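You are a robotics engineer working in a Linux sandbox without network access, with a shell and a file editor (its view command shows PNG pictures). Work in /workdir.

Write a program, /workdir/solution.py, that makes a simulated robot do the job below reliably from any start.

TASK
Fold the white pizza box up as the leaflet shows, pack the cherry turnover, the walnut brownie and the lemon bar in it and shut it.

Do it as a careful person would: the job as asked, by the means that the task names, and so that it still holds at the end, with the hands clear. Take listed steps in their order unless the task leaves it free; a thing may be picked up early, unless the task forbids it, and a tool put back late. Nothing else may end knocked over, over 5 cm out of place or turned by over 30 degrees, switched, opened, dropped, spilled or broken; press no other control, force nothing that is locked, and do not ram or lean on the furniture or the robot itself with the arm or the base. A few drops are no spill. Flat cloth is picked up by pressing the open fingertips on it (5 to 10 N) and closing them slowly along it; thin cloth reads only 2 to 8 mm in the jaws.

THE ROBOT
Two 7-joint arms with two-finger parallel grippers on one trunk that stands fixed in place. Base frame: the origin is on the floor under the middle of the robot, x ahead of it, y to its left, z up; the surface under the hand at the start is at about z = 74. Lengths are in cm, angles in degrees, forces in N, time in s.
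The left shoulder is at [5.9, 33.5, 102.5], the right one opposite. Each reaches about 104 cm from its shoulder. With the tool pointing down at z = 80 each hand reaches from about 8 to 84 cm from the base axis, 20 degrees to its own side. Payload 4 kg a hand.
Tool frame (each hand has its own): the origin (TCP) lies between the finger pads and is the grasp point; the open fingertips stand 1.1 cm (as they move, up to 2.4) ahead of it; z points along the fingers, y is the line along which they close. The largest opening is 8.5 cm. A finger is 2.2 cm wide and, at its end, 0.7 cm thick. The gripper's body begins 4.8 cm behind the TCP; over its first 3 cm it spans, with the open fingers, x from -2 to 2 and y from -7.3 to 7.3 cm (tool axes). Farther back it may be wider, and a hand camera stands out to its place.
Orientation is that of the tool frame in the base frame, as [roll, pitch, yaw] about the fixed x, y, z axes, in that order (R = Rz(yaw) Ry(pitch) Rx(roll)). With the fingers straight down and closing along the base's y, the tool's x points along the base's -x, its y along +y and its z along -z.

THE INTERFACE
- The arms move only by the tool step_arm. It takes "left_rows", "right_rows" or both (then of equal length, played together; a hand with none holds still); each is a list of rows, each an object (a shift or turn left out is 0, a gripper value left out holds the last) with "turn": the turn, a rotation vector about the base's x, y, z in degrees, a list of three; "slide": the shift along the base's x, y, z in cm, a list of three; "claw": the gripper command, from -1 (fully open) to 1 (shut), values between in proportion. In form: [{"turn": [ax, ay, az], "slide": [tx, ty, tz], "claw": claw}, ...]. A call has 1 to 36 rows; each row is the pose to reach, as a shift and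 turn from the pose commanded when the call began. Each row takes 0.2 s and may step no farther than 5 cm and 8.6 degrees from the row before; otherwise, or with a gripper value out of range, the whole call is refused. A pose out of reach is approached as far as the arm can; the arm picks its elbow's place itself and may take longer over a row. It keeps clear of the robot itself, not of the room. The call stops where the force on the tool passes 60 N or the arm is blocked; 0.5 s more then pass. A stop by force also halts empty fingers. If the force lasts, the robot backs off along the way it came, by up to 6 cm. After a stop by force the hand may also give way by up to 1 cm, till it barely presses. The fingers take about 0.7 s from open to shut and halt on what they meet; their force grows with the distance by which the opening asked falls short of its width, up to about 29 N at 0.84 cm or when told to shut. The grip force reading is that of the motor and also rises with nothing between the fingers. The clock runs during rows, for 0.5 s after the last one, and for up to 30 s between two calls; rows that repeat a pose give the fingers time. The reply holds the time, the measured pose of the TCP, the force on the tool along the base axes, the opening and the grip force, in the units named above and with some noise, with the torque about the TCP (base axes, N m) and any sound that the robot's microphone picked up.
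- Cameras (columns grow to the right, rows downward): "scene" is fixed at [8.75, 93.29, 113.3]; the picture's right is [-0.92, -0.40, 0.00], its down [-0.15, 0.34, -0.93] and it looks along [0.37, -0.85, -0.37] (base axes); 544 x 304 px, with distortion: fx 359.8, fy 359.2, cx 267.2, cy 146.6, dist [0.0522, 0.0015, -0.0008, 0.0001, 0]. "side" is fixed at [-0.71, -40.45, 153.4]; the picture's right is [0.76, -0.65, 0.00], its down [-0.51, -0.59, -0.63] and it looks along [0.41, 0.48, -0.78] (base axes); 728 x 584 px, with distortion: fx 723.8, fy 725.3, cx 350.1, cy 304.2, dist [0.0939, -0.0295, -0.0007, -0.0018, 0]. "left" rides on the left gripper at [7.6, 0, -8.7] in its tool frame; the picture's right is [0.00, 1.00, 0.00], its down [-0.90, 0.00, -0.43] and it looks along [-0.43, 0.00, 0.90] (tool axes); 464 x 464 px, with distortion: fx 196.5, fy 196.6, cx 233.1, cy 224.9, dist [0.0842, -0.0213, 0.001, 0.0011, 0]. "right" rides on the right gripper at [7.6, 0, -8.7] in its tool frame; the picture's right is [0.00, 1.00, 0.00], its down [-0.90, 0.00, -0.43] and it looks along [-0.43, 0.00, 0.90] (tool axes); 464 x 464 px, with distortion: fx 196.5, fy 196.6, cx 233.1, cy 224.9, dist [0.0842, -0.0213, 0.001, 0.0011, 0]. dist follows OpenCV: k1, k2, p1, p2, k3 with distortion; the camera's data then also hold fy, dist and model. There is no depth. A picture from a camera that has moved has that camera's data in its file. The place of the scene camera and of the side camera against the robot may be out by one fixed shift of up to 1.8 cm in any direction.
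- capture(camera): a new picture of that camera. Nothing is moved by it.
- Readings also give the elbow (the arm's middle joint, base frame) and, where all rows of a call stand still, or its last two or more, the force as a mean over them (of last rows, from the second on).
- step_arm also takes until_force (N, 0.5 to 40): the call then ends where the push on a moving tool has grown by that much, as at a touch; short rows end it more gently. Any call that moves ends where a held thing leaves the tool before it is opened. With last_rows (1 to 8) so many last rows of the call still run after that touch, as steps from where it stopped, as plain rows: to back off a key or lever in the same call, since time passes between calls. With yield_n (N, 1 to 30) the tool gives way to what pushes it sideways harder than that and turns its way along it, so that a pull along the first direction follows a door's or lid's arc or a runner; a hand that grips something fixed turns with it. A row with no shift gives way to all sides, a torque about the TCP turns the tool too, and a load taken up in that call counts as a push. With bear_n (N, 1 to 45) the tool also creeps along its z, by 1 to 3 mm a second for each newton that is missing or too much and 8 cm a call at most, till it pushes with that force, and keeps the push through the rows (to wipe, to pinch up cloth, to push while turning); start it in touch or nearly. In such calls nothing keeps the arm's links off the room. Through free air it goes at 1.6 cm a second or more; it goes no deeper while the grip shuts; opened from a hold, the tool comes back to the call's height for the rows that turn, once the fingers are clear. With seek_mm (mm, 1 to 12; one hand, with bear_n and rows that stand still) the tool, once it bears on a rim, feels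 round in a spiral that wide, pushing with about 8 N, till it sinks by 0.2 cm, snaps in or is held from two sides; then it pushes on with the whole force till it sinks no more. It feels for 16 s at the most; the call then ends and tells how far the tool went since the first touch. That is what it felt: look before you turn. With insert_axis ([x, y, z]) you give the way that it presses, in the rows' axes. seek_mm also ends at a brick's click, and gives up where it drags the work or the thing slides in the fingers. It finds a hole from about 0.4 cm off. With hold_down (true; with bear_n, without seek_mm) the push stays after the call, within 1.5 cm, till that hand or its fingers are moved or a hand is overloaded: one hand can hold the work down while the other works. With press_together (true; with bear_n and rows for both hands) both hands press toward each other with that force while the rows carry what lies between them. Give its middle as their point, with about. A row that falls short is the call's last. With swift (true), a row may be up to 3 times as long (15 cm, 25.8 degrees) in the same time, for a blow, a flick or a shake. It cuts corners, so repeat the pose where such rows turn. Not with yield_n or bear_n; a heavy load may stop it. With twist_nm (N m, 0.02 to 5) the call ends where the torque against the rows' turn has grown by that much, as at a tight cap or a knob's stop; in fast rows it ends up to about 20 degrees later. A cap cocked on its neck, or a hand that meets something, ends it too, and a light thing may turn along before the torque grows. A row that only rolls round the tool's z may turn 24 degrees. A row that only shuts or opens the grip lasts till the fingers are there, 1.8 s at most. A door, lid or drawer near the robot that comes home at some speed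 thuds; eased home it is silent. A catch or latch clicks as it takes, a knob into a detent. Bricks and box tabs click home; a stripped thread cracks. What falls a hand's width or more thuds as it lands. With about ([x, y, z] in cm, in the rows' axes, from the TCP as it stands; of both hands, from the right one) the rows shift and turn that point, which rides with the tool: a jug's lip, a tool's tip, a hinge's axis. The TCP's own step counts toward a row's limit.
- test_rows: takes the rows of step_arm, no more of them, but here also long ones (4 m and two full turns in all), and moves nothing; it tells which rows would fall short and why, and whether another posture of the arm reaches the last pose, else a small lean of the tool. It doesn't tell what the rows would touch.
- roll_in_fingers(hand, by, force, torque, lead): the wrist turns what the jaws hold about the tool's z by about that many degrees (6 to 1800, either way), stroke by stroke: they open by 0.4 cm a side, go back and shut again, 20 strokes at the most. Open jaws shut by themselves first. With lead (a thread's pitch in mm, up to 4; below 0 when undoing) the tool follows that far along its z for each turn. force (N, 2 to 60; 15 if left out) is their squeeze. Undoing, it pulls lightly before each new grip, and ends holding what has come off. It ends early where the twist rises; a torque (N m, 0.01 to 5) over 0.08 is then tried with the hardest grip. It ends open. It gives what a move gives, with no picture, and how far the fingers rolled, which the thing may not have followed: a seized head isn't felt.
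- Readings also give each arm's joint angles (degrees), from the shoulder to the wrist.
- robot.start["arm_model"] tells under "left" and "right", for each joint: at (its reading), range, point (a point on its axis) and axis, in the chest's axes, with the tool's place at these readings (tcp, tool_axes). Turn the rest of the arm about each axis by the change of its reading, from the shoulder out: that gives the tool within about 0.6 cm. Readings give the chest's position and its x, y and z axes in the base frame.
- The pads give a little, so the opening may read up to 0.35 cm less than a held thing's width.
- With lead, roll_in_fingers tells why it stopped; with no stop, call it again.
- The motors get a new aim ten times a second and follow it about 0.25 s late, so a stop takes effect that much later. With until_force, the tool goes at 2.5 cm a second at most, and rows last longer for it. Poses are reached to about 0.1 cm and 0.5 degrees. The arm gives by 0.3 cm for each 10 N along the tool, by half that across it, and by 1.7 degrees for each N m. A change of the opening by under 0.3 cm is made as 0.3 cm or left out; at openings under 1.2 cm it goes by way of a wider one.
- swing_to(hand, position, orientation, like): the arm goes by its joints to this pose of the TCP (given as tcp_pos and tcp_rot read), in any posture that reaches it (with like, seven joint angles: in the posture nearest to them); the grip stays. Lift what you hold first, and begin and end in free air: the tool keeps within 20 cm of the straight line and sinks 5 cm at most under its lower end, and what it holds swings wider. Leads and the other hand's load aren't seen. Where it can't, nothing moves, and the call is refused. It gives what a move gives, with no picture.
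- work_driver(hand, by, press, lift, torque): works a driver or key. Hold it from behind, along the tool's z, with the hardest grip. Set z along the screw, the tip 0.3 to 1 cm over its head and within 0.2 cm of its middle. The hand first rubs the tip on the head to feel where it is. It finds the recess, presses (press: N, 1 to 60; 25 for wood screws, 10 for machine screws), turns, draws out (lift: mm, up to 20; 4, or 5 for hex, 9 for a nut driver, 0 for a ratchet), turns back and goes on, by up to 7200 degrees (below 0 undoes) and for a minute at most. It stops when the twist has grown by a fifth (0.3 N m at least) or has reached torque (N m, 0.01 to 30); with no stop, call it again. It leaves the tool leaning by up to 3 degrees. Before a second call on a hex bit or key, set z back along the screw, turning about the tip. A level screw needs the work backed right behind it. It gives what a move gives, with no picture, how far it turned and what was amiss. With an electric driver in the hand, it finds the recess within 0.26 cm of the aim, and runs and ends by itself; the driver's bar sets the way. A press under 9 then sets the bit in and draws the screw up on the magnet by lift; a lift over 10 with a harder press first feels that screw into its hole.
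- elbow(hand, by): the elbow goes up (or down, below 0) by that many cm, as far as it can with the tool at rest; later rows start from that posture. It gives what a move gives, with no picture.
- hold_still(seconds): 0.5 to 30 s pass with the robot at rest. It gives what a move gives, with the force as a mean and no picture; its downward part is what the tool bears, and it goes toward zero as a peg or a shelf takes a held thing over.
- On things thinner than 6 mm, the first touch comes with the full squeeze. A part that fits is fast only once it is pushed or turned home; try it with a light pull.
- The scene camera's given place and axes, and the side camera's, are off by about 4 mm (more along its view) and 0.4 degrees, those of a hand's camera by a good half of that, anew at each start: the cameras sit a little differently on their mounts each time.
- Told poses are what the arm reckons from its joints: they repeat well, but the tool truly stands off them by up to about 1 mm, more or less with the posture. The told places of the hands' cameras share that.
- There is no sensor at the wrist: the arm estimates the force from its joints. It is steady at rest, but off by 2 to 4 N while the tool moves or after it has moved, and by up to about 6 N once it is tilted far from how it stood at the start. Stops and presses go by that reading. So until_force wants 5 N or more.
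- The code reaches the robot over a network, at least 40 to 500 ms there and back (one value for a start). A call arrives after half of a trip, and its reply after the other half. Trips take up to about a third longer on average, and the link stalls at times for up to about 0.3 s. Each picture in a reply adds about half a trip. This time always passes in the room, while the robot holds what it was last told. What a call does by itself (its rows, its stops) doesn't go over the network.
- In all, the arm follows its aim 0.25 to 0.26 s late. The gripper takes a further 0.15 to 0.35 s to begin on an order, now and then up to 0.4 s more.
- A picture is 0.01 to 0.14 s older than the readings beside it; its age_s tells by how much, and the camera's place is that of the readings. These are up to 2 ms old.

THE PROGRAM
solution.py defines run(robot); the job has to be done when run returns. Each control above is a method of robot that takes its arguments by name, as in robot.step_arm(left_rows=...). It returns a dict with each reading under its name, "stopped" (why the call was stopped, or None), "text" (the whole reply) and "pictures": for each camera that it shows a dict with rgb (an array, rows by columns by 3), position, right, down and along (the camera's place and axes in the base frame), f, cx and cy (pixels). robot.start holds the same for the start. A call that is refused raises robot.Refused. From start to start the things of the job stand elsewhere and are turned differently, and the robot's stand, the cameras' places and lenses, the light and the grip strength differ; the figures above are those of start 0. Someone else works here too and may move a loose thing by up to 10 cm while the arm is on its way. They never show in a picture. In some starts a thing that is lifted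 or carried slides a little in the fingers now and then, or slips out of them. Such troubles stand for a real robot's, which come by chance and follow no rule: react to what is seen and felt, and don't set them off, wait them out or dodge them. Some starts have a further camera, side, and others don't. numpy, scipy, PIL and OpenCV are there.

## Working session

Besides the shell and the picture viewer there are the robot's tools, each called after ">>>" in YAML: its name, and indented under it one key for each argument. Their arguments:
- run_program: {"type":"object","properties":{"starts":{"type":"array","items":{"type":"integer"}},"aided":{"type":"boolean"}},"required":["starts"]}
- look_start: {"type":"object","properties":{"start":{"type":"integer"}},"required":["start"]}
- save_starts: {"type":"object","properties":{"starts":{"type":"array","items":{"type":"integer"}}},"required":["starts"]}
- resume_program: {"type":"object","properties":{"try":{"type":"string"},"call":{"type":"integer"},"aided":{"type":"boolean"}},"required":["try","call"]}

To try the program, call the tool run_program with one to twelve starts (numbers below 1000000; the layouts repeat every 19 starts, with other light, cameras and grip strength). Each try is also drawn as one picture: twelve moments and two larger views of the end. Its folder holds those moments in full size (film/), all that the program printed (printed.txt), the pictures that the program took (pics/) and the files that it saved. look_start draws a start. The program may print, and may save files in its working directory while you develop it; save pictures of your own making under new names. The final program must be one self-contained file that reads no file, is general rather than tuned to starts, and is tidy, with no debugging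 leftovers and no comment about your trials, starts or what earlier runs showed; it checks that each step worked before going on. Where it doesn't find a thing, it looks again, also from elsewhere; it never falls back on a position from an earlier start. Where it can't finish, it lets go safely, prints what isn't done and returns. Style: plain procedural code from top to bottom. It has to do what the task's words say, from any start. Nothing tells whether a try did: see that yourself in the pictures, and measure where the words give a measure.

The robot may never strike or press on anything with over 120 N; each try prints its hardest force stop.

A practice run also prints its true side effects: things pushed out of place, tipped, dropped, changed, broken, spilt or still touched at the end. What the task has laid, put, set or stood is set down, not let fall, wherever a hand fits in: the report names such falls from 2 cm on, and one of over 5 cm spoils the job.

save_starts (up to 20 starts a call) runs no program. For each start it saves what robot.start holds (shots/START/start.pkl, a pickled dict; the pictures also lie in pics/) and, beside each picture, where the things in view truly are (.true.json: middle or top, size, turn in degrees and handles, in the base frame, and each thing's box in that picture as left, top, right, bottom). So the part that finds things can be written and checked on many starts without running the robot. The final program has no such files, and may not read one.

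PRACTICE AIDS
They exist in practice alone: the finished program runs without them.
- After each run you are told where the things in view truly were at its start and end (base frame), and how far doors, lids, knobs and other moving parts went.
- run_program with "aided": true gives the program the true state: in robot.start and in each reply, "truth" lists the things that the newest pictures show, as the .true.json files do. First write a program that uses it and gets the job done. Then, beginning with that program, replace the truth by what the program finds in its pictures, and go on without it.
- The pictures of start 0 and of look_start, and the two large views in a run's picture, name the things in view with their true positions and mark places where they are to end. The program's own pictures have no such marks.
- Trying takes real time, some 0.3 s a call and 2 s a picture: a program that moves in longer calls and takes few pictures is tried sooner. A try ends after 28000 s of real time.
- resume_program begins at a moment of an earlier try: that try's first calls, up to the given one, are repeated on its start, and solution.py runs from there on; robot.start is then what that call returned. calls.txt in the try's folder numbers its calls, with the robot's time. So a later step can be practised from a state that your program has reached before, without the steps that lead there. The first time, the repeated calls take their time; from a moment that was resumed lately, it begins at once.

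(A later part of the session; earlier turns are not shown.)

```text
truly, parts that move: white pizza box left side turns from 90 (shut) to 0 (open) degrees: 0 at the start, 0 to 146.7 on the way, 89.5 at the end; white pizza box back wall turns from 90 (shut) to 0 (open) degrees: -0 at the start, -0.4 to 0.4 on the way, -0 at the end; white pizza box left back ear turns from 90 (shut) to 0 (open) degrees: 0 at the start, -27.9 to 157.1 on the way, 92.9 at the end; white pizza box right side turns from 90 (shut) to 0 (open) degrees: 0 at the start, 0 to 149.5 on the way, 89.5 at the end; white pizza box front wall turns from 90 (shut) to 0 (open) degrees: -0 at the start, -0 to 91.6 on the way, 89.4 at the end; white pizza box right back ear turns from 90 (shut) to 0 (open) degrees: 0 at the start, -40.1 to 157.9 on the way, 92.9 at the end; white pizza box left front ear turns from 90 (shut) to 0 (open) degrees: -0 at the start, -27.9 to 138.2 on the way, 89.6 at the end; white pizza box lid turns from 90 (shut) to 0 (open) degrees: 0 at the start, -0.4 to 0.2 on the way, 0 at the end
!! While packing the cherry turnover: the cherry turnover does not stay in place. t=893
!! While packing the cherry turnover: the cherry turnover does not stay in place. t=974
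!! While packing the cherry turnover: the cherry turnover does not stay in place. t=1055
Not done

start 3: the program ran to its end; ended at 1163 s after 473 calls; force stops 0; side effects: none; picture: runs/040_start3/film.png
truly, at the start (base frame, cm): white pizza box middle [41.6, 13.9, 74.1], turned 6.0 degrees; cherry turnover middle [30.9, -23.0, 75.0], turned 134.0 degrees; white pizza box inside top [41.6, 14.1, 74.3], turned 6.0 degrees; walnut brownie middle [45.5, -13.6, 74.9], turned -98.0 degrees; lemon bar middle [55.2, -12.8, 75.0], turned -123.0 degrees; white pizza box right back ear middle [52.0, 27.0, 74.1], turned to 0.0 degrees (shut 90.0, open 0.0); white pizza box right side middle [53.1, 15.0, 74.1], turned to 0.0 degrees (shut 90.0, open 0.0); white pizza box back wall middle [40.5, 25.9, 74.1], turned to -0.0 degrees (shut 90.0, open 0.0); white pizza box right lid wing middle [49.8, 38.8, 74.1], turned to 0.0 degrees (shut 90.0, open 0.0); white pizza box lid middle [39.3, 37.4, 74.1], turned to 0.0 degrees (shut 90.0, open 0.0); white pizza box inner wall middle [43.3, -3.5, 74.1], turned to 0.0 degrees (shut 90.0, open 0.0); white pizza box right front ear middle [54.3, 2.8, 74.1], turned to -0.0 degrees (shut 90.0, open 0.0); white pizza box left back ear middle [29.0, 24.8, 74.1], turned to 0.0 degrees (shut 90.0, open 0.0); white pizza box front wall middle [42.8, 1.9, 74.1], turned to -0.0 degrees (shut 90.0, open 0.0); white pizza box left side middle [30.1, 12.8, 74.1], turned to 0.0 degrees (shut 90.0, open 0.0); white pizza box wall top middle [43.1, -0.8, 74.1], turned to -0.0 degrees (shut 90.0, open 0.0)
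truly, at the end (base frame, cm): white pizza box middle [47.3, 7.6, 74.1], turned 0.0 degrees; cherry turnover middle [47.2, 3.6, 75.3], turned 180.0 degrees; white pizza box inside top [47.3, 7.8, 74.3], turned 0.0 degrees; walnut brownie middle [50.7, 10.8, 75.2], turned -90.0 degrees; lemon bar middle [43.9, 11.0, 75.3], turned -90.0 degrees; white pizza box wall top middle [47.2, -1.7, 78.9], turned to 91.7 degrees (shut 90.0, open 0.0); white pizza box lid middle [47.3, 8.1, 78.6], turned to 91.9 degrees (shut 90.0, open 0.0); white pizza box inner wall middle [47.2, -1.4, 76.6], turned to 87.5 degrees (shut 90.0, open 0.0); white pizza box front wall middle [47.2, -2.1, 76.6], turned to 89.4 degrees (shut 90.0, open 0.0); white pizza box lid flap middle [47.2, -1.0, 76.3], turned to 88.4 degrees (shut 90.0, open 0.0); white pizza box left lid wing middle [38.5, 7.9, 76.7], turned to 87.8 degrees (shut 90.0, open 0.0); white pizza box right lid wing middle [56.0, 7.8, 76.7], turned to 87.8 degrees (shut 90.0, open 0.0); white pizza box left side middle [38.1, 7.6, 76.6], turned to 90.0 degrees (shut 90.0, open 0.0); white pizza box right side middle [56.4, 7.6, 76.6], turned to 89.8 degrees (shut 90.0, open 0.0); white pizza box back wall middle [47.3, 17.3, 76.6], turned to 90.2 degrees (shut 90.0, open 0.0); white pizza box right back ear middle [53.8, 16.5, 76.6], turned to 98.3 degrees (shut 90.0, open 0.0)
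truly, parts that move: white pizza box right back ear turns from 90 (shut) to 0 (open) degrees: 0 at the start, -64.4 to 165.8 on the way, 98.3 at the end; white pizza box right side turns from 90 (shut) to 0 (open) degrees: 0 at the start, 0 to 156.4 on the way, 89.8 at the end; white pizza box back wall turns from 90 (shut) to 0 (open) degrees: -0 at the start, -0.4 to 90.6 on the way, 90.2 at the end; white pizza box right lid wing turns from 90 (shut) to 0 (open) degrees: 0 at the start, 0 to 144.4 on the way, 87.8 at the end; white pizza box lid turns from 90 (shut) to 0 (open) degrees: 0 at the start, -0.7 to 91.9 on the way, 91.9 at the end; white pizza box inner wall turns from 90 (shut) to 0 (open) degrees: 0 at the start, 0 to 108.7 on the way, 87.5 at the end; white pizza box right front ear turns from 90 (shut) to 0 (open) degrees: -0 at the start, -64.5 to 142.4 on the way, 89.6 at the end; white pizza box left back ear turns from 90 (shut) to 0 (open) degrees: 0 at the start, -48.8 to 159.1 on the way, 93.7 at the end
!! While packing the cherry turnover: the pastry has slipped out of the fingers. t=828

start 4: the program ran to its end; ended at 175 s after 112 calls; force stops 0; side effects: none; picture: runs/040_start4/film.png
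truly, at the start (base frame, cm): white pizza box middle [50.2, 8.8, 74.1], turned 9.0 degrees; cherry turnover middle [58.8, -22.2, 75.0], turned 87.0 degrees; white pizza box inside top [50.2, 9.0, 74.3], turned 9.0 degrees; walnut brownie middle [32.9, -33.4, 74.9], turned 89.0 degrees; lemon bar middle [41.3, -23.5, 75.0], turned -123.0 degrees; white pizza box right side middle [61.6, 10.7, 74.1], turned to 0.0 degrees (shut 90.0, open 0.0); white pizza box back wall middle [48.3, 20.7, 74.1], turned to -0.0 degrees (shut 90.0, open 0.0); white pizza box right back ear middle [59.7, 22.5, 74.1], turned to 0.0 degrees (shut 90.0, open 0.0); box leaflet middle [76.5, 15.7, 87.3], turned -86.0 degrees; white pizza box front wall middle [52.1, -3.1, 74.1], turned to -0.0 degrees (shut 90.0, open 0.0); white pizza box left side middle [38.8, 7.0, 74.1], turned to 0.0 degrees (shut 90.0, open 0.0); white pizza box right front ear middle [63.6, -1.4, 74.1], turned to -0.0 degrees (shut 90.0, open 0.0); white pizza box wall top middle [52.6, -5.8, 74.1], turned to -0.0 degrees (shut 90.0, open 0.0); white pizza box left back ear middle [36.9, 18.8, 74.1], turned to 0.0 degrees (shut 90.0, open 0.0); white pizza box inner wall middle [53.0, -8.5, 74.1], turned to 0.0 degrees (shut 90.0, open 0.0); white pizza box left front ear middle [40.8, -5.1, 74.1], turned to -0.0 degrees (shut 90.0, open 0.0)
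truly, at the end (base frame, cm): white pizza box middle [50.2, 8.8, 74.1], turned 9.0 degrees; cherry turnover middle [58.8, -22.2, 75.0], turned 87.0 degrees; white pizza box inside top [50.2, 9.0, 74.3], turned 9.0 degrees; walnut brownie middle [32.9, -33.4, 74.9], turned 89.0 degrees; lemon bar middle [41.3, -23.5, 75.0], turned -123.0 degrees; white pizza box lid flap middle [44.6, 43.1, 74.1], turned to 0.0 degrees (shut 90.0, open 0.0); white pizza box left front ear middle [40.8, -5.1, 74.1], turned to -0.0 degrees (shut 90.0, open 0.0); white pizza box inner wall middle [53.0, -8.5, 74.1], turned to 0.0 degrees (shut 90.0, open 0.0); white pizza box wall top middle [52.6, -5.8, 74.1], turned to -0.0 degrees (shut 90.0, open 0.0); white pizza box lid middle [46.4, 32.1, 74.1], turned to 0.0 degrees (shut 90.0, open 0.0); white pizza box left lid wing middle [35.9, 30.8, 74.1], turned to 0.0 degrees (shut 90.0, open 0.0); white pizza box front wall middle [52.1, -3.1, 74.1], turned to -0.0 degrees (shut 90.0, open 0.0); white pizza box right lid wing middle [56.8, 34.2, 74.1], turned to 0.0 degrees (shut 90.0, open 0.0); white pizza box left side middle [38.8, 7.0, 74.1], turned to 0.0 degrees (shut 90.0, open 0.0); white pizza box right front ear middle [63.6, -1.4, 74.1], turned to -0.0 degrees (shut 90.0, open 0.0); white pizza box back wall middle [48.3, 20.7, 74.1], turned to -0.0 degrees (shut 90.0, open 0.0)
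truly, parts that move: white pizza box right side turns from 90 (shut) to 0 (open) degrees: 0 at the start, 0 to 0 on the way, 0 at the end; white pizza box back wall turns from 90 (shut) to 0 (open) degrees: -0 at the start, -0 to -0 on the way, -0 at the end; white pizza box right back ear turns from 90 (shut) to 0 (open) degrees: 0 at the start, 0 to 0 on the way, 0 at the end; white pizza box front wall turns from 90 (shut) to 0 (open) degrees: -0 at the start, -0 to -0 on the way, -0 at the end; white pizza box left side turns from 90 (shut) to 0 (open) degrees: 0 at the start, 0 to 0 on the way, 0 at the end; white pizza box right front ear turns from 90 (shut) to 0 (open) degrees: -0 at the start, -0 to -0 on the way, -0 at the end; white pizza box wall top turns from 90 (shut) to 0 (open) degrees: -0 at the start, -0 to -0 on the way, -0 at the end; white pizza box left back ear turns from 90 (shut) to 0 (open) degrees: 0 at the start, 0 to 0 on the way, 0 at the end
!! While finding the blank: the box is not to be seen. t=48
!! While finding the blank: the box is not to be seen. t=104
!! While finding the blank: the box is not to be seen. t=164
Not done

start 5: the program ran to its end; ended at 1241 s after 480 calls; force stops 0; side effects: none; picture: runs/040_start5/film.png
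truly, at the start (base frame, cm): white pizza box middle [49.4, 17.8, 74.1], turned -16.0 degrees; cherry turnover middle [60.3, -2.6, 75.0], turned -10.0 degrees; white pizza box inside top [49.4, 18.0, 74.3], turned -16.0 degrees; walnut brownie middle [69.4, -12.1, 74.9], turned 168.0 degrees; lemon bar middle [42.9, -8.3, 75.0], turned -20.0 degrees; white pizza box back wall middle [52.7, 29.4, 74.1], turned to -0.0 degrees (shut 90.0, open 0.0); white pizza box inner wall middle [44.5, 1.0, 74.1], turned to 0.0 degrees (shut 90.0, open 0.0); white pizza box left back ear middle [41.6, 32.6, 74.1], turned to 0.0 degrees (shut 90.0, open 0.0); white pizza box right front ear middle [57.1, 2.8, 74.1], turned to -0.0 degrees (shut 90.0, open 0.0); white pizza box left side middle [38.2, 21.0, 74.1], turned to 0.0 degrees (shut 90.0, open 0.0); white pizza box wall top middle [45.2, 3.6, 74.1], turned to -0.0 degrees (shut 90.0, open 0.0); white pizza box front wall middle [46.0, 6.2, 74.1], turned to -0.0 degrees (shut 90.0, open 0.0); white pizza box right back ear middle [63.8, 26.2, 74.1], turned to 0.0 degrees (shut 90.0, open 0.0); white pizza box lid middle [55.9, 40.5, 74.1], turned to 0.0 degrees (shut 90.0, open 0.0); white pizza box right side middle [60.5, 14.6, 74.1], turned to 0.0 degrees (shut 90.0, open 0.0); white pizza box left lid wing middle [45.8, 43.8, 74.1], turned to 0.0 degrees (shut 90.0, open 0.0)
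truly, at the end (base frame, cm): white pizza box middle [45.9, 8.0, 74.1], turned 2.0 degrees; cherry turnover middle [46.0, 3.9, 75.3], turned 2.0 degrees; white pizza box inside top [45.9, 8.1, 74.3], turned 2.0 degrees; walnut brownie middle [49.1, 11.4, 75.2], turned 92.0 degrees; lemon bar middle [42.3, 11.2, 75.3], turned -87.0 degrees; white pizza box wall top middle [46.2, -1.4, 79.0], turned to 90.5 degrees (shut 90.0, open 0.0); white pizza box lid middle [45.9, 8.7, 79.0], turned to 91.7 degrees (shut 90.0, open 0.0); white pizza box lid flap middle [46.1, -0.6, 77.2], turned to 88.0 degrees (shut 90.0, open 0.0); white pizza box inner wall middle [46.1, -1.0, 76.6], turned to 88.7 degrees (shut 90.0, open 0.0); white pizza box front wall middle [46.2, -1.7, 76.6], turned to 89.4 degrees (shut 90.0, open 0.0); white pizza box left lid wing middle [37.1, 8.1, 77.2], turned to 88.3 degrees (shut 90.0, open 0.0); white pizza box right lid wing middle [54.6, 8.6, 77.2], turned to 87.9 degrees (shut 90.0, open 0.0); white pizza box left side middle [36.7, 7.7, 76.6], turned to 89.7 degrees (shut 90.0, open 0.0); white pizza box right side middle [55.0, 8.2, 76.6], turned to 90.3 degrees (shut 90.0, open 0.0); white pizza box back wall middle [45.6, 17.7, 76.6], turned to 87.8 degrees (shut 90.0, open 0.0); white pizza box left back ear middle [39.1, 17.0, 76.6], turned to 93.1 degrees (shut 90.0, open 0.0)
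truly, parts that move: white pizza box back wall turns from 90 (shut) to 0 (open) degrees: -0 at the start, -1.2 to 90.6 on the way, 87.8 at the end; white pizza box inner wall turns from 90 (shut) to 0 (open) degrees: 0 at the start, 0 to 109.8 on the way, 88.7 at the end; white pizza box left back ear turns from 90 (shut) to 0 (open) degrees: 0 at the start, -27.9 to 158.5 on the way, 93.1 at the end; white pizza box right front ear turns from 90 (shut) to 0 (open) degrees: -0 at the start, -58.6 to 139.9 on the way, 89.6 at the end; white pizza box left side turns from 90 (shut) to 0 (open) degrees: 0 at the start, 0 to 146.5 on the way, 89.7 at the end; white pizza box wall top turns from 90 (shut) to 0 (open) degrees: -0 at the start, -0 to 98.1 on the way, 90.5 at the end; white pizza box front wall turns from 90 (shut) to 0 (open) degrees: -0 at the start, -0 to 90.9 on the way, 89.4 at the end; white pizza box right back ear turns from 90 (shut) to 0 (open) degrees: 0 at the start, -58.5 to 159 on the way, 94.2 at the end

start 6: the program ran to its end; ended at 1164 s after 425 calls; force stops 0; side effects: none; picture: runs/040_start6/film.png
truly, at the start (base frame, cm): white pizza box middle [47.6, 16.9, 74.1], turned -14.0 degrees; cherry turnover middle [43.2, -26.2, 75.0], turned -92.0 degrees; white pizza box inside top [47.7, 17.0, 74.3], turned -14.0 degrees; walnut brownie middle [42.9, -16.7, 74.9], turned 158.0 degrees; lemon bar middle [63.7, -9.9, 75.0], turned -116.0 degrees; white pizza box left side middle [36.4, 19.6, 74.1], turned to 0.0 degrees (shut 90.0, open 0.0); white pizza box left back ear middle [39.3, 31.3, 74.1], turned to 0.0 degrees (shut 90.0, open 0.0); white pizza box back wall middle [50.5, 28.6, 74.1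], turned to -0.0 degrees (shut 90.0, open 0.0); white pizza box front wall middle [44.8, 5.2, 74.1], turned to -0.0 degrees (shut 90.0, open 0.0); white pizza box left front ear middle [33.5, 7.8, 74.1], turned to -0.0 degrees (shut 90.0, open 0.0); white pizza box wall top middle [44.1, 2.5, 74.1], turned to -0.0 degrees (shut 90.0, open 0.0); white pizza box right side middle [58.9, 14.1, 74.1], turned to 0.0 degrees (shut 90.0, open 0.0); white pizza box inner wall middle [43.5, -0.1, 74.1], turned to 0.0 degrees (shut 90.0, open 0.0); white pizza box right back ear middle [61.7, 25.8, 74.1], turned to 0.0 degrees (shut 90.0, open 0.0); white pizza box right front ear middle [55.9, 2.2, 74.1], turned to -0.0 degrees (shut 90.0, open 0.0); white pizza box lid middle [53.3, 39.8, 74.1], turned to 0.0 degrees (shut 90.0, open 0.0)
truly, at the end (base frame, cm): white pizza box middle [47.2, 7.6, 74.1], turned 0.0 degrees; cherry turnover middle [47.3, 3.7, 75.3], turned -180.0 degrees; white pizza box inside top [47.2, 7.8, 74.3], turned 0.0 degrees; walnut brownie middle [50.6, 11.1, 75.2], turned 90.0 degrees; lemon bar middle [43.9, 11.1, 75.3], turned -90.0 degrees; white pizza box wall top middle [47.1, -1.7, 78.9], turned to 91.0 degrees (shut 90.0, open 0.0); white pizza box lid middle [47.2, 8.3, 79.0], turned to 92.1 degrees (shut 90.0, open 0.0); white pizza box lid flap middle [47.1, -0.9, 77.1], turned to 87.5 degrees (shut 90.0, open 0.0); white pizza box inner wall middle [47.1, -1.4, 76.6], turned to 88.2 degrees (shut 90.0, open 0.0); white pizza box front wall middle [47.1, -2.1, 76.6], turned to 89.4 degrees (shut 90.0, open 0.0); white pizza box left lid wing middle [38.4, 8.0, 77.1], turned to 87.9 degrees (shut 90.0, open 0.0); white pizza box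 right lid wing middle [55.9, 7.9, 77.1], turned to 88.1 degrees (shut 90.0, open 0.0); white pizza box left side middle [38.0, 7.6, 76.6], turned to 90.0 degrees (shut 90.0, open 0.0); white pizza box right side middle [56.3, 7.6, 76.6], turned to 90.0 degrees (shut 90.0, open 0.0); white pizza box back wall middle [47.2, 17.4, 76.6], turned to 87.7 degrees (shut 90.0, open 0.0); white pizza box left back ear middle [40.7, 16.8, 76.5], turned to 92.2 degrees (shut 90.0, open 0.0)
truly, parts that move: white pizza box left side turns from 90 (shut) to 0 (open) degrees: 0 at the start, 0 to 148.7 on the way, 90 at the end; white pizza box left back ear turns from 90 (shut) to 0 (open) degrees: 0 at the start, -37 to 157.5 on the way, 92.2 at the end; white pizza box back wall turns from 90 (shut) to 0 (open) degrees: -0 at the start, -0.4 to 90.6 on the way, 87.7 at the end; white pizza box front wall turns from 90 (shut) to 0 (open) degrees: -0 at the start, -0 to 91 on the way, 89.4 at the end; white pizza box left front ear turns from 90 (shut) to 0 (open) degrees: -0 at the start, -37.1 to 139 on the way, 89.6 at the end; white pizza box wall top turns from 90 (shut) to 0 (open) degrees: -0 at the start, -0 to 97.3 on the way, 91 at the end; white pizza box right side turns from 90 (shut) to 0 (open) degrees: 0 at the start, 0 to 151.7 on the way, 90 at the end; white pizza box inner wall turns from 90 (shut) to 0 (open) degrees: 0 at the start, 0 to 109 on the way, 88.2 at the end

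start 8: the program ran to its end; ended at 1244 s after 459 calls; force stops 0; side effects: none; picture: runs/040_start8/film.png
truly, at the start (base frame, cm): white pizza box middle [45.9, 19.8, 74.1], turned 3.0 degrees; cherry turnover middle [38.0, -10.9, 75.0], turned 78.0 degrees; white pizza box inside top [45.9, 20.0, 74.3], turned 3.0 degrees; walnut brownie middle [53.4, -29.7, 74.9], turned -81.0 degrees; lemon bar middle [59.6, -14.4, 75.0], turned 163.0 degrees; white pizza box right side middle [57.4, 20.5, 74.1], turned to 0.0 degrees (shut 90.0, open 0.0); white pizza box back wall middle [45.2, 31.9, 74.1], turned to -0.0 degrees (shut 90.0, open 0.0); white pizza box right back ear middle [56.8, 32.5, 74.1], turned to 0.0 degrees (shut 90.0, open 0.0); white pizza box front wall middle [46.6, 7.8, 74.1], turned to -0.0 degrees (shut 90.0, open 0.0); white pizza box left side middle [34.3, 19.2, 74.1], turned to 0.0 degrees (shut 90.0, open 0.0); white pizza box right front ear middle [58.1, 8.2, 74.1], turned to -0.0 degrees (shut 90.0, open 0.0); white pizza box wall top middle [46.7, 5.0, 74.1], turned to -0.0 degrees (shut 90.0, open 0.0); white pizza box left back ear middle [33.7, 31.2, 74.1], turned to 0.0 degrees (shut 90.0, open 0.0); box leaflet middle [77.1, 21.3, 87.3], turned -79.0 degrees; white pizza box inner wall middle [46.8, 2.3, 74.1], turned to 0.0 degrees (shut 90.0, open 0.0); white pizza box left front ear middle [35.0, 7.0, 74.1], turned to -0.0 degrees (shut 90.0, open 0.0)
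truly, at the end (base frame, cm): white pizza box middle [46.0, 8.8, 74.1], turned -1.0 degrees; cherry turnover middle [45.8, 4.7, 75.3], turned -2.0 degrees; white pizza box inside top [46.0, 9.0, 74.3], turned -1.0 degrees; walnut brownie middle [49.5, 12.0, 75.2], turned -91.0 degrees; lemon bar middle [42.7, 12.3, 75.3], turned 89.0 degrees; white pizza box wall top middle [45.9, -0.5, 79.0], turned to 85.6 degrees (shut 90.0, open 0.0); white pizza box lid middle [46.1, 9.4, 78.6], turned to 92.6 degrees (shut 90.0, open 0.0); white pizza box inner wall middle [45.9, -0.2, 76.6], turned to 93.5 degrees (shut 90.0, open 0.0); white pizza box front wall middle [45.9, -0.9, 76.6], turned to 89.4 degrees (shut 90.0, open 0.0); white pizza box lid flap middle [45.9, 0.2, 76.3], turned to 87.6 degrees (shut 90.0, open 0.0); white pizza box left lid wing middle [37.4, 9.2, 76.7], turned to 90.1 degrees (shut 90.0, open 0.0); white pizza box right lid wing middle [54.8, 9.0, 76.7], turned to 87.8 degrees (shut 90.0, open 0.0); white pizza box left side middle [36.9, 9.0, 76.6], turned to 89.6 degrees (shut 90.0, open 0.0); white pizza box right side middle [55.2, 8.7, 76.6], turned to 89.5 degrees (shut 90.0, open 0.0); white pizza box back wall middle [46.2, 18.5, 76.6], turned to 89.5 degrees (shut 90.0, open 0.0); white pizza box left back ear middle [39.7, 18.1, 76.6], turned to 92.8 degrees (shut 90.0, open 0.0)
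truly, parts that move: white pizza box right side turns from 90 (shut) to 0 (open) degrees: 0 at the start, 0 to 146.8 on the way, 89.5 at the end; white pizza box back wall turns from 90 (shut) to 0 (open) degrees: -0 at the start, -0.5 to 90.6 on the way, 89.5 at the end; white pizza box right back ear turns from 90 (shut) to 0 (open) degrees: 0 at the start, -28.5 to 156.7 on the way, 91.8 at the end; white pizza box front wall turns from 90 (shut) to 0 (open) degrees: -0 at the start, -0 to 91.6 on the way, 89.4 at the end; white pizza box left side turns from 90 (shut) to 0 (open) degrees: 0 at the start, 0 to 148.2 on the way, 89.6 at the end; white pizza box right front ear turns from 90 (shut) to 0 (open) degrees: -0 at the start, -28.5 to 138.3 on the way, 89.6 at the end; white pizza box wall top turns from 90 (shut) to 0 (open) degrees: -0 at the start, -0 to 89.5 on the way, 85.6 at the end; white pizza box left back ear turns from 90 (shut) to 0 (open) degrees: 0 at the start, -35 to 156.9 on the way, 92.8 at the end

start 9: the program ran to its end; ended at 1121 s after 420 calls; force stops 0; side effects: none; picture: runs/040_start9/film.png
truly, at the start (base frame, cm): white pizza box middle [52.4, 17.1, 74.1], turned 15.0 degrees; cherry turnover middle [66.7, -23.5, 75.0], turned -1.0 degrees; white pizza box inside top [52.4, 17.3, 74.3], turned 15.0 degrees; walnut brownie middle [46.2, -25.2, 74.9], turned 27.0 degrees; lemon bar middle [66.5, -32.0, 75.0], turned -47.0 degrees; white pizza box front wall middle [55.6, 5.5, 74.1], turned to -0.0 degrees (shut 90.0, open 0.0); white pizza box wall top middle [56.3, 2.8, 74.1], turned to -0.0 degrees (shut 90.0, open 0.0); white pizza box left side middle [41.2, 14.1, 74.1], turned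 to 0.0 degrees (shut 90.0, open 0.0); white pizza box right side middle [63.6, 20.1, 74.1], turned to 0.0 degrees (shut 90.0, open 0.0); white pizza box inner wall middle [57.0, 0.2, 74.1], turned to 0.0 degrees (shut 90.0, open 0.0); white pizza box left front ear middle [44.4, 2.3, 74.1], turned to -0.0 degrees (shut 90.0, open 0.0); white pizza box right front ear middle [66.8, 8.3, 74.1], turned to -0.0 degrees (shut 90.0, open 0.0); white pizza box back wall middle [49.3, 28.8, 74.1], turned to -0.0 degrees (shut 90.0, open 0.0); white pizza box left back ear middle [38.1, 25.7, 74.1], turned to 0.0 degrees (shut 90.0, open 0.0); white pizza box right back ear middle [60.4, 31.7, 74.1], turned to 0.0 degrees (shut 90.0, open 0.0); white pizza box lid middle [46.3, 40.0, 74.1], turned to -0.0 degrees (shut 90.0, open 0.0)
truly, at the end (base frame, cm): white pizza box middle [48.6, 7.7, 74.1], turned 1.0 degrees; cherry turnover middle [48.8, 3.7, 75.3], turned 1.0 degrees; white pizza box inside top [48.6, 7.9, 74.3], turned 1.0 degrees; walnut brownie middle [51.9, 11.1, 75.2], turned 91.0 degrees; lemon bar middle [45.2, 11.0, 75.3], turned -89.0 degrees; white pizza box wall top middle [48.8, -1.7, 79.0], turned to 86.0 degrees (shut 90.0, open 0.0); white pizza box lid middle [48.6, 8.1, 78.6], turned to 91.5 degrees (shut 90.0, open 0.0); white pizza box inner wall middle [48.8, -1.3, 76.6], turned to 93.1 degrees (shut 90.0, open 0.0); white pizza box front wall middle [48.8, -2.0, 76.6], turned to 89.4 degrees (shut 90.0, open 0.0); white pizza box lid flap middle [48.8, -1.0, 76.3], turned to 88.9 degrees (shut 90.0, open 0.0); white pizza box left lid wing middle [39.9, 7.7, 76.7], turned to 87.8 degrees (shut 90.0, open 0.0); white pizza box right lid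 wing middle [57.4, 8.0, 76.7], turned to 87.8 degrees (shut 90.0, open 0.0); white pizza box left side middle [39.5, 7.5, 76.6], turned to 89.5 degrees (shut 90.0, open 0.0); white pizza box right side middle [57.8, 7.8, 76.6], turned to 89.5 degrees (shut 90.0, open 0.0); white pizza box back wall middle [48.5, 17.3, 76.6], turned to 90.6 degrees (shut 90.0, open 0.0); white pizza box left back ear middle [42.0, 16.7, 76.6], turned to 94.2 degrees (shut 90.0, open 0.0)
truly, parts that move: white pizza box front wall turns from 90 (shut) to 0 (open) degrees: -0 at the start, -0 to 91.2 on the way, 89.4 at the end; white pizza box wall top turns from 90 (shut) to 0 (open) degrees: -0 at the start, -0 to 90.3 on the way, 86 at the end; white pizza box left side turns from 90 (shut) to 0 (open) degrees: 0 at the start, 0 to 150.2 on the way, 89.5 at the end; white pizza box right side turns from 90 (shut) to 0 (open) degrees: 0 at the start, 0 to 146.7 on the way, 89.5 at the end; white pizza box inner wall turns from 90 (shut) to 0 (open) degrees: 0 at the start, 0 to 120.5 on the way, 93.1 at the end; white pizza box left front ear turns from 90 (shut) to 0 (open) degrees: -0 at the start, -43.4 to 138.2 on the way, 89.6 at the end; white pizza box right front ear turns from 90 (shut) to 0 (open) degrees: -0 at the start, -27.9 to 136.6 on the way, 89.6 at the end; white pizza box back wall turns from 90 (shut) to 0 (open) degrees: -0 at the start, -0.3 to 90.6 on the way, 90.6 at the end

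start 11: the program ran to its end; ended at 1386 s after 515 calls; force stops 0; side effects: none; picture: runs/040_start11/film.png
truly, at the start (base frame, cm): white pizza box middle [42.0, 21.1, 74.1], turned 12.0 degrees; cherry turnover middle [41.9, -18.9, 75.0], turned 76.0 degrees; white pizza box inside top [42.0, 21.3, 74.3], turned 12.0 degrees; walnut brownie middle [57.5, -11.7, 74.9], turned -32.0 degrees; lemon bar middle [56.5, -0.6, 75.0], turned -59.0 degrees; white pizza box right side middle [53.3, 23.4, 74.1], turned to 0.0 degrees (shut 90.0, open 0.0); white pizza box right back ear middle [50.9, 35.2, 74.1], turned to 0.0 degrees (shut 90.0, open 0.0); white pizza box back wall middle [39.6, 32.9, 74.1], turned to -0.0 degrees (shut 90.0, open 0.0); white pizza box inner wall middle [45.5, 4.0, 74.1], turned to 0.0 degrees (shut 90.0, open 0.0); white pizza box right front ear middle [55.8, 11.4, 74.1], turned to -0.0 degrees (shut 90.0, open 0.0); box leaflet middle [75.9, 21.9, 87.3], turned -84.0 degrees; white pizza box front wall middle [44.4, 9.3, 74.1], turned to -0.0 degrees (shut 90.0, open 0.0); white pizza box wall top middle [45.0, 6.6, 74.1], turned to -0.0 degrees (shut 90.0, open 0.0); white pizza box left side middle [30.7, 18.8, 74.1], turned to 0.0 degrees (shut 90.0, open 0.0); white pizza box left front ear middle [33.2, 6.8, 74.1], turned to -0.0 degrees (shut 90.0, open 0.0); white pizza box left back ear middle [28.3, 30.6, 74.1], turned to 0.0 degrees (shut 90.0, open 0.0)
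truly, at the end (base frame, cm): white pizza box middle [45.9, 7.8, 74.1], turned 0.0 degrees; cherry turnover middle [45.8, 3.9, 75.3], turned -1.0 degrees; white pizza box inside top [45.9, 8.0, 74.3], turned 0.0 degrees; walnut brownie middle [49.3, 11.1, 75.2], turned -91.0 degrees; lemon bar middle [42.5, 11.2, 75.3], turned -92.0 degrees; white pizza box wall top middle [45.9, -1.6, 79.0], turned to 89.5 degrees (shut 90.0, open 0.0); white pizza box lid middle [45.9, 8.3, 78.6], turned to 92.5 degrees (shut 90.0, open 0.0); white pizza box inner wall middle [45.9, -1.2, 76.6], turned to 89.6 degrees (shut 90.0, open 0.0); white pizza box front wall middle [45.9, -1.9, 76.6], turned to 89.4 degrees (shut 90.0, open 0.0); white pizza box lid flap middle [45.9, -0.8, 76.3], turned to 87.6 degrees (shut 90.0, open 0.0); white pizza box left lid wing middle [37.2, 8.1, 76.7], turned to 88.7 degrees (shut 90.0, open 0.0); white pizza box right lid wing middle [54.7, 8.0, 76.7], turned to 87.8 degrees (shut 90.0, open 0.0); white pizza box left side middle [36.8, 7.9, 76.6], turned to 89.8 degrees (shut 90.0, open 0.0); white pizza box right side middle [55.1, 7.7, 76.6], turned to 89.5 degrees (shut 90.0, open 0.0); white pizza box back wall middle [46.0, 17.5, 76.6], turned to 89.6 degrees (shut 90.0, open 0.0); white pizza box left back ear middle [39.5, 17.0, 76.6], turned to 93.2 degrees (shut 90.0, open 0.0)
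truly, parts that move: white pizza box right side turns from 90 (shut) to 0 (open) degrees: 0 at the start, 0 to 152.4 on the way, 89.5 at the end; white pizza box right back ear turns from 90 (shut) to 0 (open) degrees: 0 at the start, -51.3 to 157.8 on the way, 92.3 at the end; white pizza box back wall turns from 90 (shut) to 0 (open) degrees: -0 at the start, -0.1 to 90.6 on the way, 89.6 at the end; white pizza box inner wall turns from 90 (shut) to 0 (open) degrees: 0 at the start, 0 to 115.7 on the way, 89.6 at the end; white pizza box right front ear turns from 90 (shut) to 0 (open) degrees: -0 at the start, -51.3 to 141.2 on the way, 89.6 at the end; white pizza box front wall turns from 90 (shut) to 0 (open) degrees: -0 at the start, -0 to 91.1 on the way, 89.4 at the end; white pizza box wall top turns from 90 (shut) to 0 (open) degrees: -0 at the start, -0 to 94 on the way, 89.5 at the end; white pizza box left side turns from 90 (shut) to 0 (open) degrees: 0 at the start, 0 to 146.7 on the way, 89.8 at the end
!! While packing the cherry turnover: the pastry has slipped out of the fingers. t=966

start 12: the program ran to its end; ended at 1218 s after 463 calls; force stops 0; side effects: none; picture: runs/040_start12/film.png
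truly, at the start (base frame, cm): white pizza box middle [39.3, 22.2, 74.1], turned -4.0 degrees; cherry turnover middle [40.2, -22.5, 75.0], turned -134.0 degrees; white pizza box inside top [39.3, 22.4, 74.3], turned -4.0 degrees; walnut brownie middle [39.1, -6.6, 74.9], turned -120.0 degrees; lemon bar middle [61.2, -10.9, 75.0], turned 160.0 degrees; white pizza box right side middle [50.8, 21.5, 74.1], turned to 0.0 degrees (shut 90.0, open 0.0); white pizza box right back ear middle [51.6, 33.5, 74.1], turned to 0.0 degrees (shut 90.0, open 0.0); white pizza box right front ear middle [50.0, 9.3, 74.1], turned to -0.0 degrees (shut 90.0, open 0.0); white pizza box back wall middle [40.1, 34.3, 74.1], turned to -0.0 degrees (shut 90.0, open 0.0); white pizza box front wall middle [38.5, 10.2, 74.1], turned to -0.0 degrees (shut 90.0, open 0.0); box leaflet middle [76.1, 20.8, 87.3], turned -96.0 degrees; white pizza box wall top middle [38.3, 7.5, 74.1], turned to -0.0 degrees (shut 90.0, open 0.0); white pizza box inner wall middle [38.2, 4.8, 74.1], turned to 0.0 degrees (shut 90.0, open 0.0); white pizza box left side middle [27.7, 23.0, 74.1], turned to 0.0 degrees (shut 90.0, open 0.0); white pizza box right lid wing middle [51.4, 45.5, 74.1], turned to 0.0 degrees (shut 90.0, open 0.0); white pizza box left back ear middle [28.5, 35.0, 74.1], turned to 0.0 degrees (shut 90.0, open 0.0)
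truly, at the end (base frame, cm): white pizza box middle [46.2, 7.9, 74.1], turned -1.0 degrees; cherry turnover middle [46.1, 3.9, 75.3], turned 179.0 degrees; white pizza box inside top [46.2, 8.0, 74.3], turned -1.0 degrees; walnut brownie middle [49.7, 11.1, 75.2], turned -91.0 degrees; lemon bar middle [42.9, 11.6, 75.3], turned 89.0 degrees; white pizza box wall top middle [46.1, -1.5, 78.9], turned to 91.8 degrees (shut 90.0, open 0.0); white pizza box lid middle [46.2, 8.4, 78.6], turned to 92.3 degrees (shut 90.0, open 0.0); white pizza box inner wall middle [46.1, -1.1, 76.6], turned to 87.3 degrees (shut 90.0, open 0.0); white pizza box front wall middle [46.0, -1.8, 76.6], turned to 89.4 degrees (shut 90.0, open 0.0); white pizza box lid flap middle [46.1, -0.7, 76.3], turned to 87.8 degrees (shut 90.0, open 0.0); white pizza box right lid wing middle [54.9, 8.0, 76.7], turned to 87.9 degrees (shut 90.0, open 0.0); white pizza box left lid wing middle [37.4, 8.2, 76.7], turned to 87.8 degrees (shut 90.0, open 0.0); white pizza box right side middle [55.3, 7.8, 76.6], turned to 90.1 degrees (shut 90.0, open 0.0); white pizza box left side middle [37.0, 8.0, 76.6], turned to 89.8 degrees (shut 90.0, open 0.0); white pizza box back wall middle [46.3, 17.5, 76.6], turned to 89.7 degrees (shut 90.0, open 0.0); white pizza box left back ear middle [39.8, 17.1, 76.6], turned to 94.5 degrees (shut 90.0, open 0.0)
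truly, parts that move: white pizza box right side turns from 90 (shut) to 0 (open) degrees: 0 at the start, 0 to 151.4 on the way, 90.1 at the end; white pizza box right back ear turns from 90 (shut) to 0 (open) degrees: 0 at the start, -47.5 to 158.6 on the way, 93.4 at the end; white pizza box right front ear turns from 90 (shut) to 0 (open) degrees: -0 at the start, -47.5 to 140.9 on the way, 89.6 at the end; white pizza box back wall turns from 90 (shut) to 0 (open) degrees: -0 at the start, -0.6 to 90.6 on the way, 89.7 at the end; white pizza box front wall turns from 90 (shut) to 0 (open) degrees: -0 at the start, -0 to 90.9 on the way, 89.4 at the end; white pizza box wall top turns from 90 (shut) to 0 (open) degrees: -0 at the start, -0 to 97.9 on the way, 91.8 at the end; white pizza box inner wall turns from 90 (shut) to 0 (open) degrees: 0 at the start, 0 to 108.7 on the way, 87.3 at the end; white pizza box left side turns from 90 (shut) to 0 (open) degrees: 0 at the start, 0 to 151.7 on the way, 89.8 at the end

start 14: the program ran to its end; ended at 1223 s after 499 calls; force stops 0; side effects: sale brownie broken; picture: runs/040_start14/film.png
truly, at the start (base frame, cm): white pizza box middle [51.4, 12.1, 74.1], turned 10.0 degrees; cherry turnover middle [36.0, -24.5, 75.0], turned -105.0 degrees; white pizza box inside top [51.3, 12.2, 74.3], turned 10.0 degrees; walnut brownie middle [44.1, -21.7, 74.9], turned 64.0 degrees; lemon bar middle [63.5, -20.5, 75.0], turned -20.0 degrees; white pizza box back wall middle [49.2, 24.0, 74.1], turned to -0.0 degrees (shut 90.0, open 0.0); white pizza box right side middle [62.7, 14.1, 74.1], turned to 0.0 degrees (shut 90.0, open 0.0); white pizza box right back ear middle [60.6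, 25.9, 74.1], turned to 0.0 degrees (shut 90.0, open 0.0); white pizza box left side middle [40.0, 10.0, 74.1], turned to 0.0 degrees (shut 90.0, open 0.0); white pizza box left back ear middle [37.9, 21.8, 74.1], turned to 0.0 degrees (shut 90.0, open 0.0); white pizza box front wall middle [53.5, 0.2, 74.1], turned to -0.0 degrees (shut 90.0, open 0.0); white pizza box lid middle [47.2, 35.3, 74.1], turned to 0.0 degrees (shut 90.0, open 0.0); white pizza box wall top middle [54.0, -2.5, 74.1], turned to -0.0 degrees (shut 90.0, open 0.0); white pizza box right front ear middle [64.9, 2.1, 74.1], turned to -0.0 degrees (shut 90.0, open 0.0); white pizza box right lid wing middle [57.5, 37.5, 74.1], turned to 0.0 degrees (shut 90.0, open 0.0); white pizza box left front ear middle [42.2, -2.0, 74.1], turned to -0.0 degrees (shut 90.0, open 0.0)
truly, at the end (base frame, cm): white pizza box middle [47.3, 7.8, 74.1], turned -1.0 degrees; cherry turnover middle [47.0, 3.8, 75.3], turned 179.0 degrees; white pizza box inside top [47.3, 7.9, 74.3], turned -1.0 degrees; walnut brownie middle [50.8, 10.9, 74.9], turned 89.0 degrees; lemon bar middle [43.9, 11.1, 75.3], turned -91.0 degrees; white pizza box wall top middle [47.2, -1.6, 78.9], turned to 91.6 degrees (shut 90.0, open 0.0); white pizza box lid flap middle [47.2, -0.8, 77.2], turned to 88.2 degrees (shut 90.0, open 0.0); white pizza box lid middle [47.3, 8.4, 79.1], turned to 91.4 degrees (shut 90.0, open 0.0); white pizza box inner wall middle [47.2, -1.2, 76.6], turned to 87.6 degrees (shut 90.0, open 0.0); white pizza box front wall middle [47.2, -1.9, 76.6], turned to 89.4 degrees (shut 90.0, open 0.0); white pizza box left lid wing middle [38.6, 8.2, 77.2], turned to 87.9 degrees (shut 90.0, open 0.0);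 white pizza box right lid wing middle [56.1, 8.0, 77.2], turned to 87.9 degrees (shut 90.0, open 0.0); white pizza box left side middle [38.2, 7.9, 76.6], turned to 90.1 degrees (shut 90.0, open 0.0); white pizza box right side middle [56.5, 7.7, 76.6], turned to 90.3 degrees (shut 90.0, open 0.0); white pizza box back wall middle [47.4, 17.5, 76.6], turned to 87.8 degrees (shut 90.0, open 0.0); white pizza box left back ear middle [41.0, 17.0, 76.5], turned to 93.7 degrees (shut 90.0, open 0.0)
truly, parts that move: white pizza box back wall turns from 90 (shut) to 0 (open) degrees: -0 at the start, -0.9 to 90.7 on the way, 87.8 at the end; white pizza box right side turns from 90 (shut) to 0 (open) degrees: 0 at the start, 0 to 153.4 on the way, 90.3 at the end; white pizza box right back ear turns from 90 (shut) to 0 (open) degrees: 0 at the start, -54.5 to 160 on the way, 93.9 at the end; white pizza box left side turns from 90 (shut) to 0 (open) degrees: 0 at the start, 0 to 150.1 on the way, 90.1 at the end; white pizza box left back ear turns from 90 (shut) to 0 (open) degrees: 0 at the start, -43 to 159.5 on the way, 93.7 at the end; white pizza box front wall turns from 90 (shut) to 0 (open) degrees: -0 at the start, -0.1 to 90.8 on the way, 89.4 at the end; white pizza box lid turns from 90 (shut) to 0 (open) degrees: 0 at the start, -0.6 to 92 on the way, 91.4 at the end; white pizza box wall top turns from 90 (shut) to 0 (open) degrees: -0 at the start, -0 to 97.9 on the way, 91.6 at the end
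!! While raising the front wall: the right hand could not go on (stopped in row 19 (right hand): the force on the tool changed by as much as was asked
!! While raising the front wall: the front wall is still flat. t=490
```

```bash
cd /workdir
echo == 4; cut -c1-220 runs/040_start4/log.txt | head -12; echo == 18; sed -n '/== 10 /,$p' runs/040_start18/log.txt | cut -c1-200 | head -24; echo == 14; sed -n '/== 5 /,/== 6 /p;/== 11 /,/== 12 /p' runs/040_start14/log.txt | cut -c1-260
```

```text
== 4
== 0 finding the blank t=1.1
   look l t=17 [50.04  8.81  9.06] err [-0.16  0.01 -0.2 ] moved 0.2 206/0.83,205/0.82,205/0.82 
   look l t=22 [50.11  8.33  9.41] err [-0.09 -0.47  0.15] moved 0.5 107/0.68,107/0.68,105/0.66 
   look l t=27 [50.39  8.71  9.29] err [ 0.19 -0.09  0.03] moved 0.5 236/0.94 
   look r t=37 [50.3   9.57  9.38] err [0.1  0.77 0.12] moved 0.9 112/0.50,111/0.50,112/0.51,145/0.58,177/0.71,177/0.71 
   look failed ['48/0.35', '75/0.56', '73/0.53', '93/0.58', '93/0.58', '94/0.59', '99/0.58', '97/0.57', '97/0.57']
!! While finding the blank: the box is not to be seen. t=48 ['survey', 'look_over', 'look', 'look']
   peek t=48 [50.2, 8.8, 74.1] 9.0  []
   look l t=73 [49.98  8.84  9.11] err [-0.22  0.04 -0.16] moved 0.2 237/0.96 
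   look l t=78 [50.14  8.36  9.44] err [-0.06 -0.44  0.18] moved 0.5 118/0.75,117/0.75,119/0.76 
   look l t=83 [50.38  8.74  9.28] err [ 0.18 -0.06  0.01] moved 0.5 235/0.94 
   look r t=93 [50.3   9.56  9.37] err [0.1  0.76 0.11] moved 0.8 112/0.51,110/0.50,110/0.50,153/0.61,181/0.72,178/0.71 
== 18
== 10 packing the cherry turnover t=814.1
   look r t=820 [47.1   7.61 -0.39] err [ 0.    0.21 -0.39] moved 0.1 119/1.00 FW=89 IW=87 LBE=93 LFE=90 LS=90 LF=81 RBE=93 RFE=90 RS=90 WT=92
   inside None [('c', [44.0, -24.8, 75.0], 26.0, 0), ('w', [41.4, -12.0, 74.9], -164.0, 0), ('l', [53.2, -16.8, 75.0], 4.0, 0)]
   place None edge 31.5
   see cherry turnover [ 43.81 -24.73  26.86] true ([44.0, -24.8, 75.0], 26.0, 0) ['34/1.00']
   see cherry turnover [ 43.96 -24.8   25.88] true ([44.0, -24.8, 75.0], 26.0, 0) ['33/0.97']
   see cherry turnover None true ([44.0, -24.8, 75.0], 26.0, 0) ['31/0.91']
   see cherry turnover [ 43.81 -24.76  26.86] true ([44.0, -24.8, 75.0], 26.0, 0) ['34/1.00']
   see cherry turnover [ 43.99 -24.8   25.89] true ([44.0, -24.8, 75.0], 26.0, 0) ['33/0.97']
   see cherry turnover None true ([44.0, -24.8, 75.0], 26.0, 0) ['33/0.97']
   see cherry turnover [ 43.85 -24.72  25.94] true ([44.0, -24.8, 75.0], 26.0, 0) ['34/1.00']
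   see cherry turnover [ 43.98 -24.79  25.87] true ([44.0, -24.8, 75.0], 26.0, 0) ['33/0.97']
   see cherry turnover None true ([44.0, -24.8, 75.0], 26.0, 0) ['33/0.97']
   see cherry turnover [ 43.88 -24.72  26.15] true ([44.0, -24.8, 75.0], 26.0, 0) ['34/1.00']
   see cherry turnover [ 43.98 -24.8   25.81] true ([44.0, -24.8, 75.0], 26.0, 0) ['33/0.97']
   see cherry turnover None true ([44.0, -24.8, 75.0], 26.0, 0) ['33/0.97']
   see cherry turnover [ 43.85 -24.7   24.51] true ([44.0, -24.8, 75.0], 26.0, 0) ['32/0.94']
!! While packing the cherry turnover: the cherry turnover does not stay in place. t=893 ['<lambda>', 'pack', 'sight_pastry']
   peek t=893 [47.1, 7.4, 74.2] 0.0 FW=89 IW=87 LFE=90 LLW=87 LS=90 LF=81 RFE=90 RLW=86 RS=90 WT=92 []
   look r t=908 [47.11  7.49 -0.35] err [ 0.01  0.09 -0.35] moved 0.1 121/1.00 FW=89 IW=87 LBE=93 LFE=90 LS=90 LF=81 RBE=93 RFE=90 RS=90 WT=92
   inside None [('c', [44.0, -24.8, 75.0], 26.0, 0), ('w', [41.4, -12.0, 74.9], -164.0, 0), ('l', [53.2, -16.8, 75.0], 4.0, 0)]
   place None edge 31.5
   see cherry turnover [ 43.88 -24.72  25.75] true ([44.0, -24.8, 75.0], 26.0, 0) ['34/1.00']
   see cherry turnover [ 43.98 -24.81  25.98] true ([44.0, -24.8, 75.0], 26.0, 0) ['33/0.97']
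== 14
== 5 raising the front wall t=395.0
   look r t=397 [45.77  8.03  0.48] err [-0.03  0.03 -0.01] moved 0.0 74/0.87 LBE=95 LFE=83 LS=84 RBE=94 RFE=82 RS=87
   >> t=402 STOP stopped in row 19 (right hand): the force on the tool changed by as much as was asked; the commanded pose now  L [-2.3, -0.5, 3.4] R [1.2, -3.5, 2.3]
!! While raising the front wall: the right hand could not go on (stopped in row 19 (right hand): the force on the tool changed by as much as was asked). t=404 ['raise_front', 'raise_panel', 'lift_edge', 'lift_edge', 'lower', 'go', 'go']
   peek t=404 [45.8, 8.0, 74.1] 0.0 LBE=95 LFE=83 LS=84 RBE=94 RFE=82 RS=87 []
   look l t=425 [45.65  8.17  0.45] err [-0.15  0.17 -0.03] moved 0.2 112/0.97 LBE=95 LFE=83 LS=84 RBE=94 RFE=82 RS=87
   press l [-1.7 -1.2 35.7] [ 0.64 -0.18  1.59] [0.1  4.97 0.55]
   look r t=438 [45.78  8.05  0.44] err [-0.02  0.05 -0.05] moved 0.2 75/0.87 LBE=95 LFE=83 LS=84 RBE=94 RFE=82 RS=87
   lift [ 0.   29.42 -0.3   0.88] held 0.03
   look r t=458 [45.79  8.01  0.37] err [-0.01  0.01 -0.12] moved 0.1 74/0.88 LBE=95 LFE=83 LS=84 RBE=94 RFE=82 RS=87
   lift [ 1.   29.42 -0.3   0.93] held 0.76
   creases -> {'front': 0, 'rim': 0, 'inner': 0} IW=-2 LBE=95 LFE=83 LS=84 RBE=94 RFE=82 RS=87 WT=6
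!! While raising the front wall: the front wall is still flat. t=490 ['raise_front']
   peek t=490 [45.7, 8.2, 74.1] 0.0 IW=-2 LBE=95 LFE=83 LS=84 RBE=94 RFE=82 RS=87 WT=6 []
   look l t=510 [45.59  8.35 -0.2 ] err [-0.11  0.15  0.04] moved 0.5 104/0.89 LBE=95 LFE=83 LS=84 RBE=94 RFE=82 RS=87 WT=6
   press l [-1.1  0.2 36.4] [ 0.63 -0.22  1.56] [0.16 4.96 0.55]
   look r t=523 [45.65  8.3  -0.36] err [-0.05  0.1  -0.12] moved 0.1 65/0.78,65/0.78,65/0.78 LBE=95 LFE=83 LS=84 RBE=94 RFE=82 RS=87 WT=6
   lift [ 1.   29.42 -0.3   0.86] held 0.53
== 6 locking the front wall t=556.0
== 11 packing the walnut brownie t=948.0
   look r t=951 [47.22  7.84 -0.58] err [-0.08  0.04  0.42] moved 0.0 124/1.00 FW=89 IW=86 LBE=95 LFE=90 LS=90 LF=81 RBE=94 RFE=90 RS=90 WT=93
   inside None [('w', [48.5, -16.7, 74.6], 50.0, 0), ('l', [63.5, -20.5, 75.0], -20.0, 0)]
   place None edge 31.0
   see walnut brownie [ 48.38 -16.69  48.58] true ([48.5, -16.7, 74.6], 50.0, 0) ['40/1.00']
   see walnut brownie [ 48.5  -16.48  49.25] true ([48.5, -16.7, 74.6], 50.0, 0) ['34/0.85']
   see walnut brownie [ 48.54 -16.46  49.08] true ([48.5, -16.7, 74.6], 50.0, 0) ['32/0.80']
   grip reads 3.95 1.1 N True
   grip reads 3.95 1.0 N True
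   look r t=991 [47.22  7.83 -0.62] err [-0.08  0.03  0.38] moved 0.0 125/1.00 FW=89 IW=86 LBE=95 LFE=90 LS=90 LF=81 RBE=94 RFE=90 RS=90 WT=93
   inside (array([ 3.45,  3.35, 90.  ]), array([7.1, 3.9])) [('w', [50.8, 11.0, 74.9], 89.0, 0), ('l', [63.5, -20.5, 75.0], -20.0, 0)]
== 12 packing the lemon bar t=993.0
```

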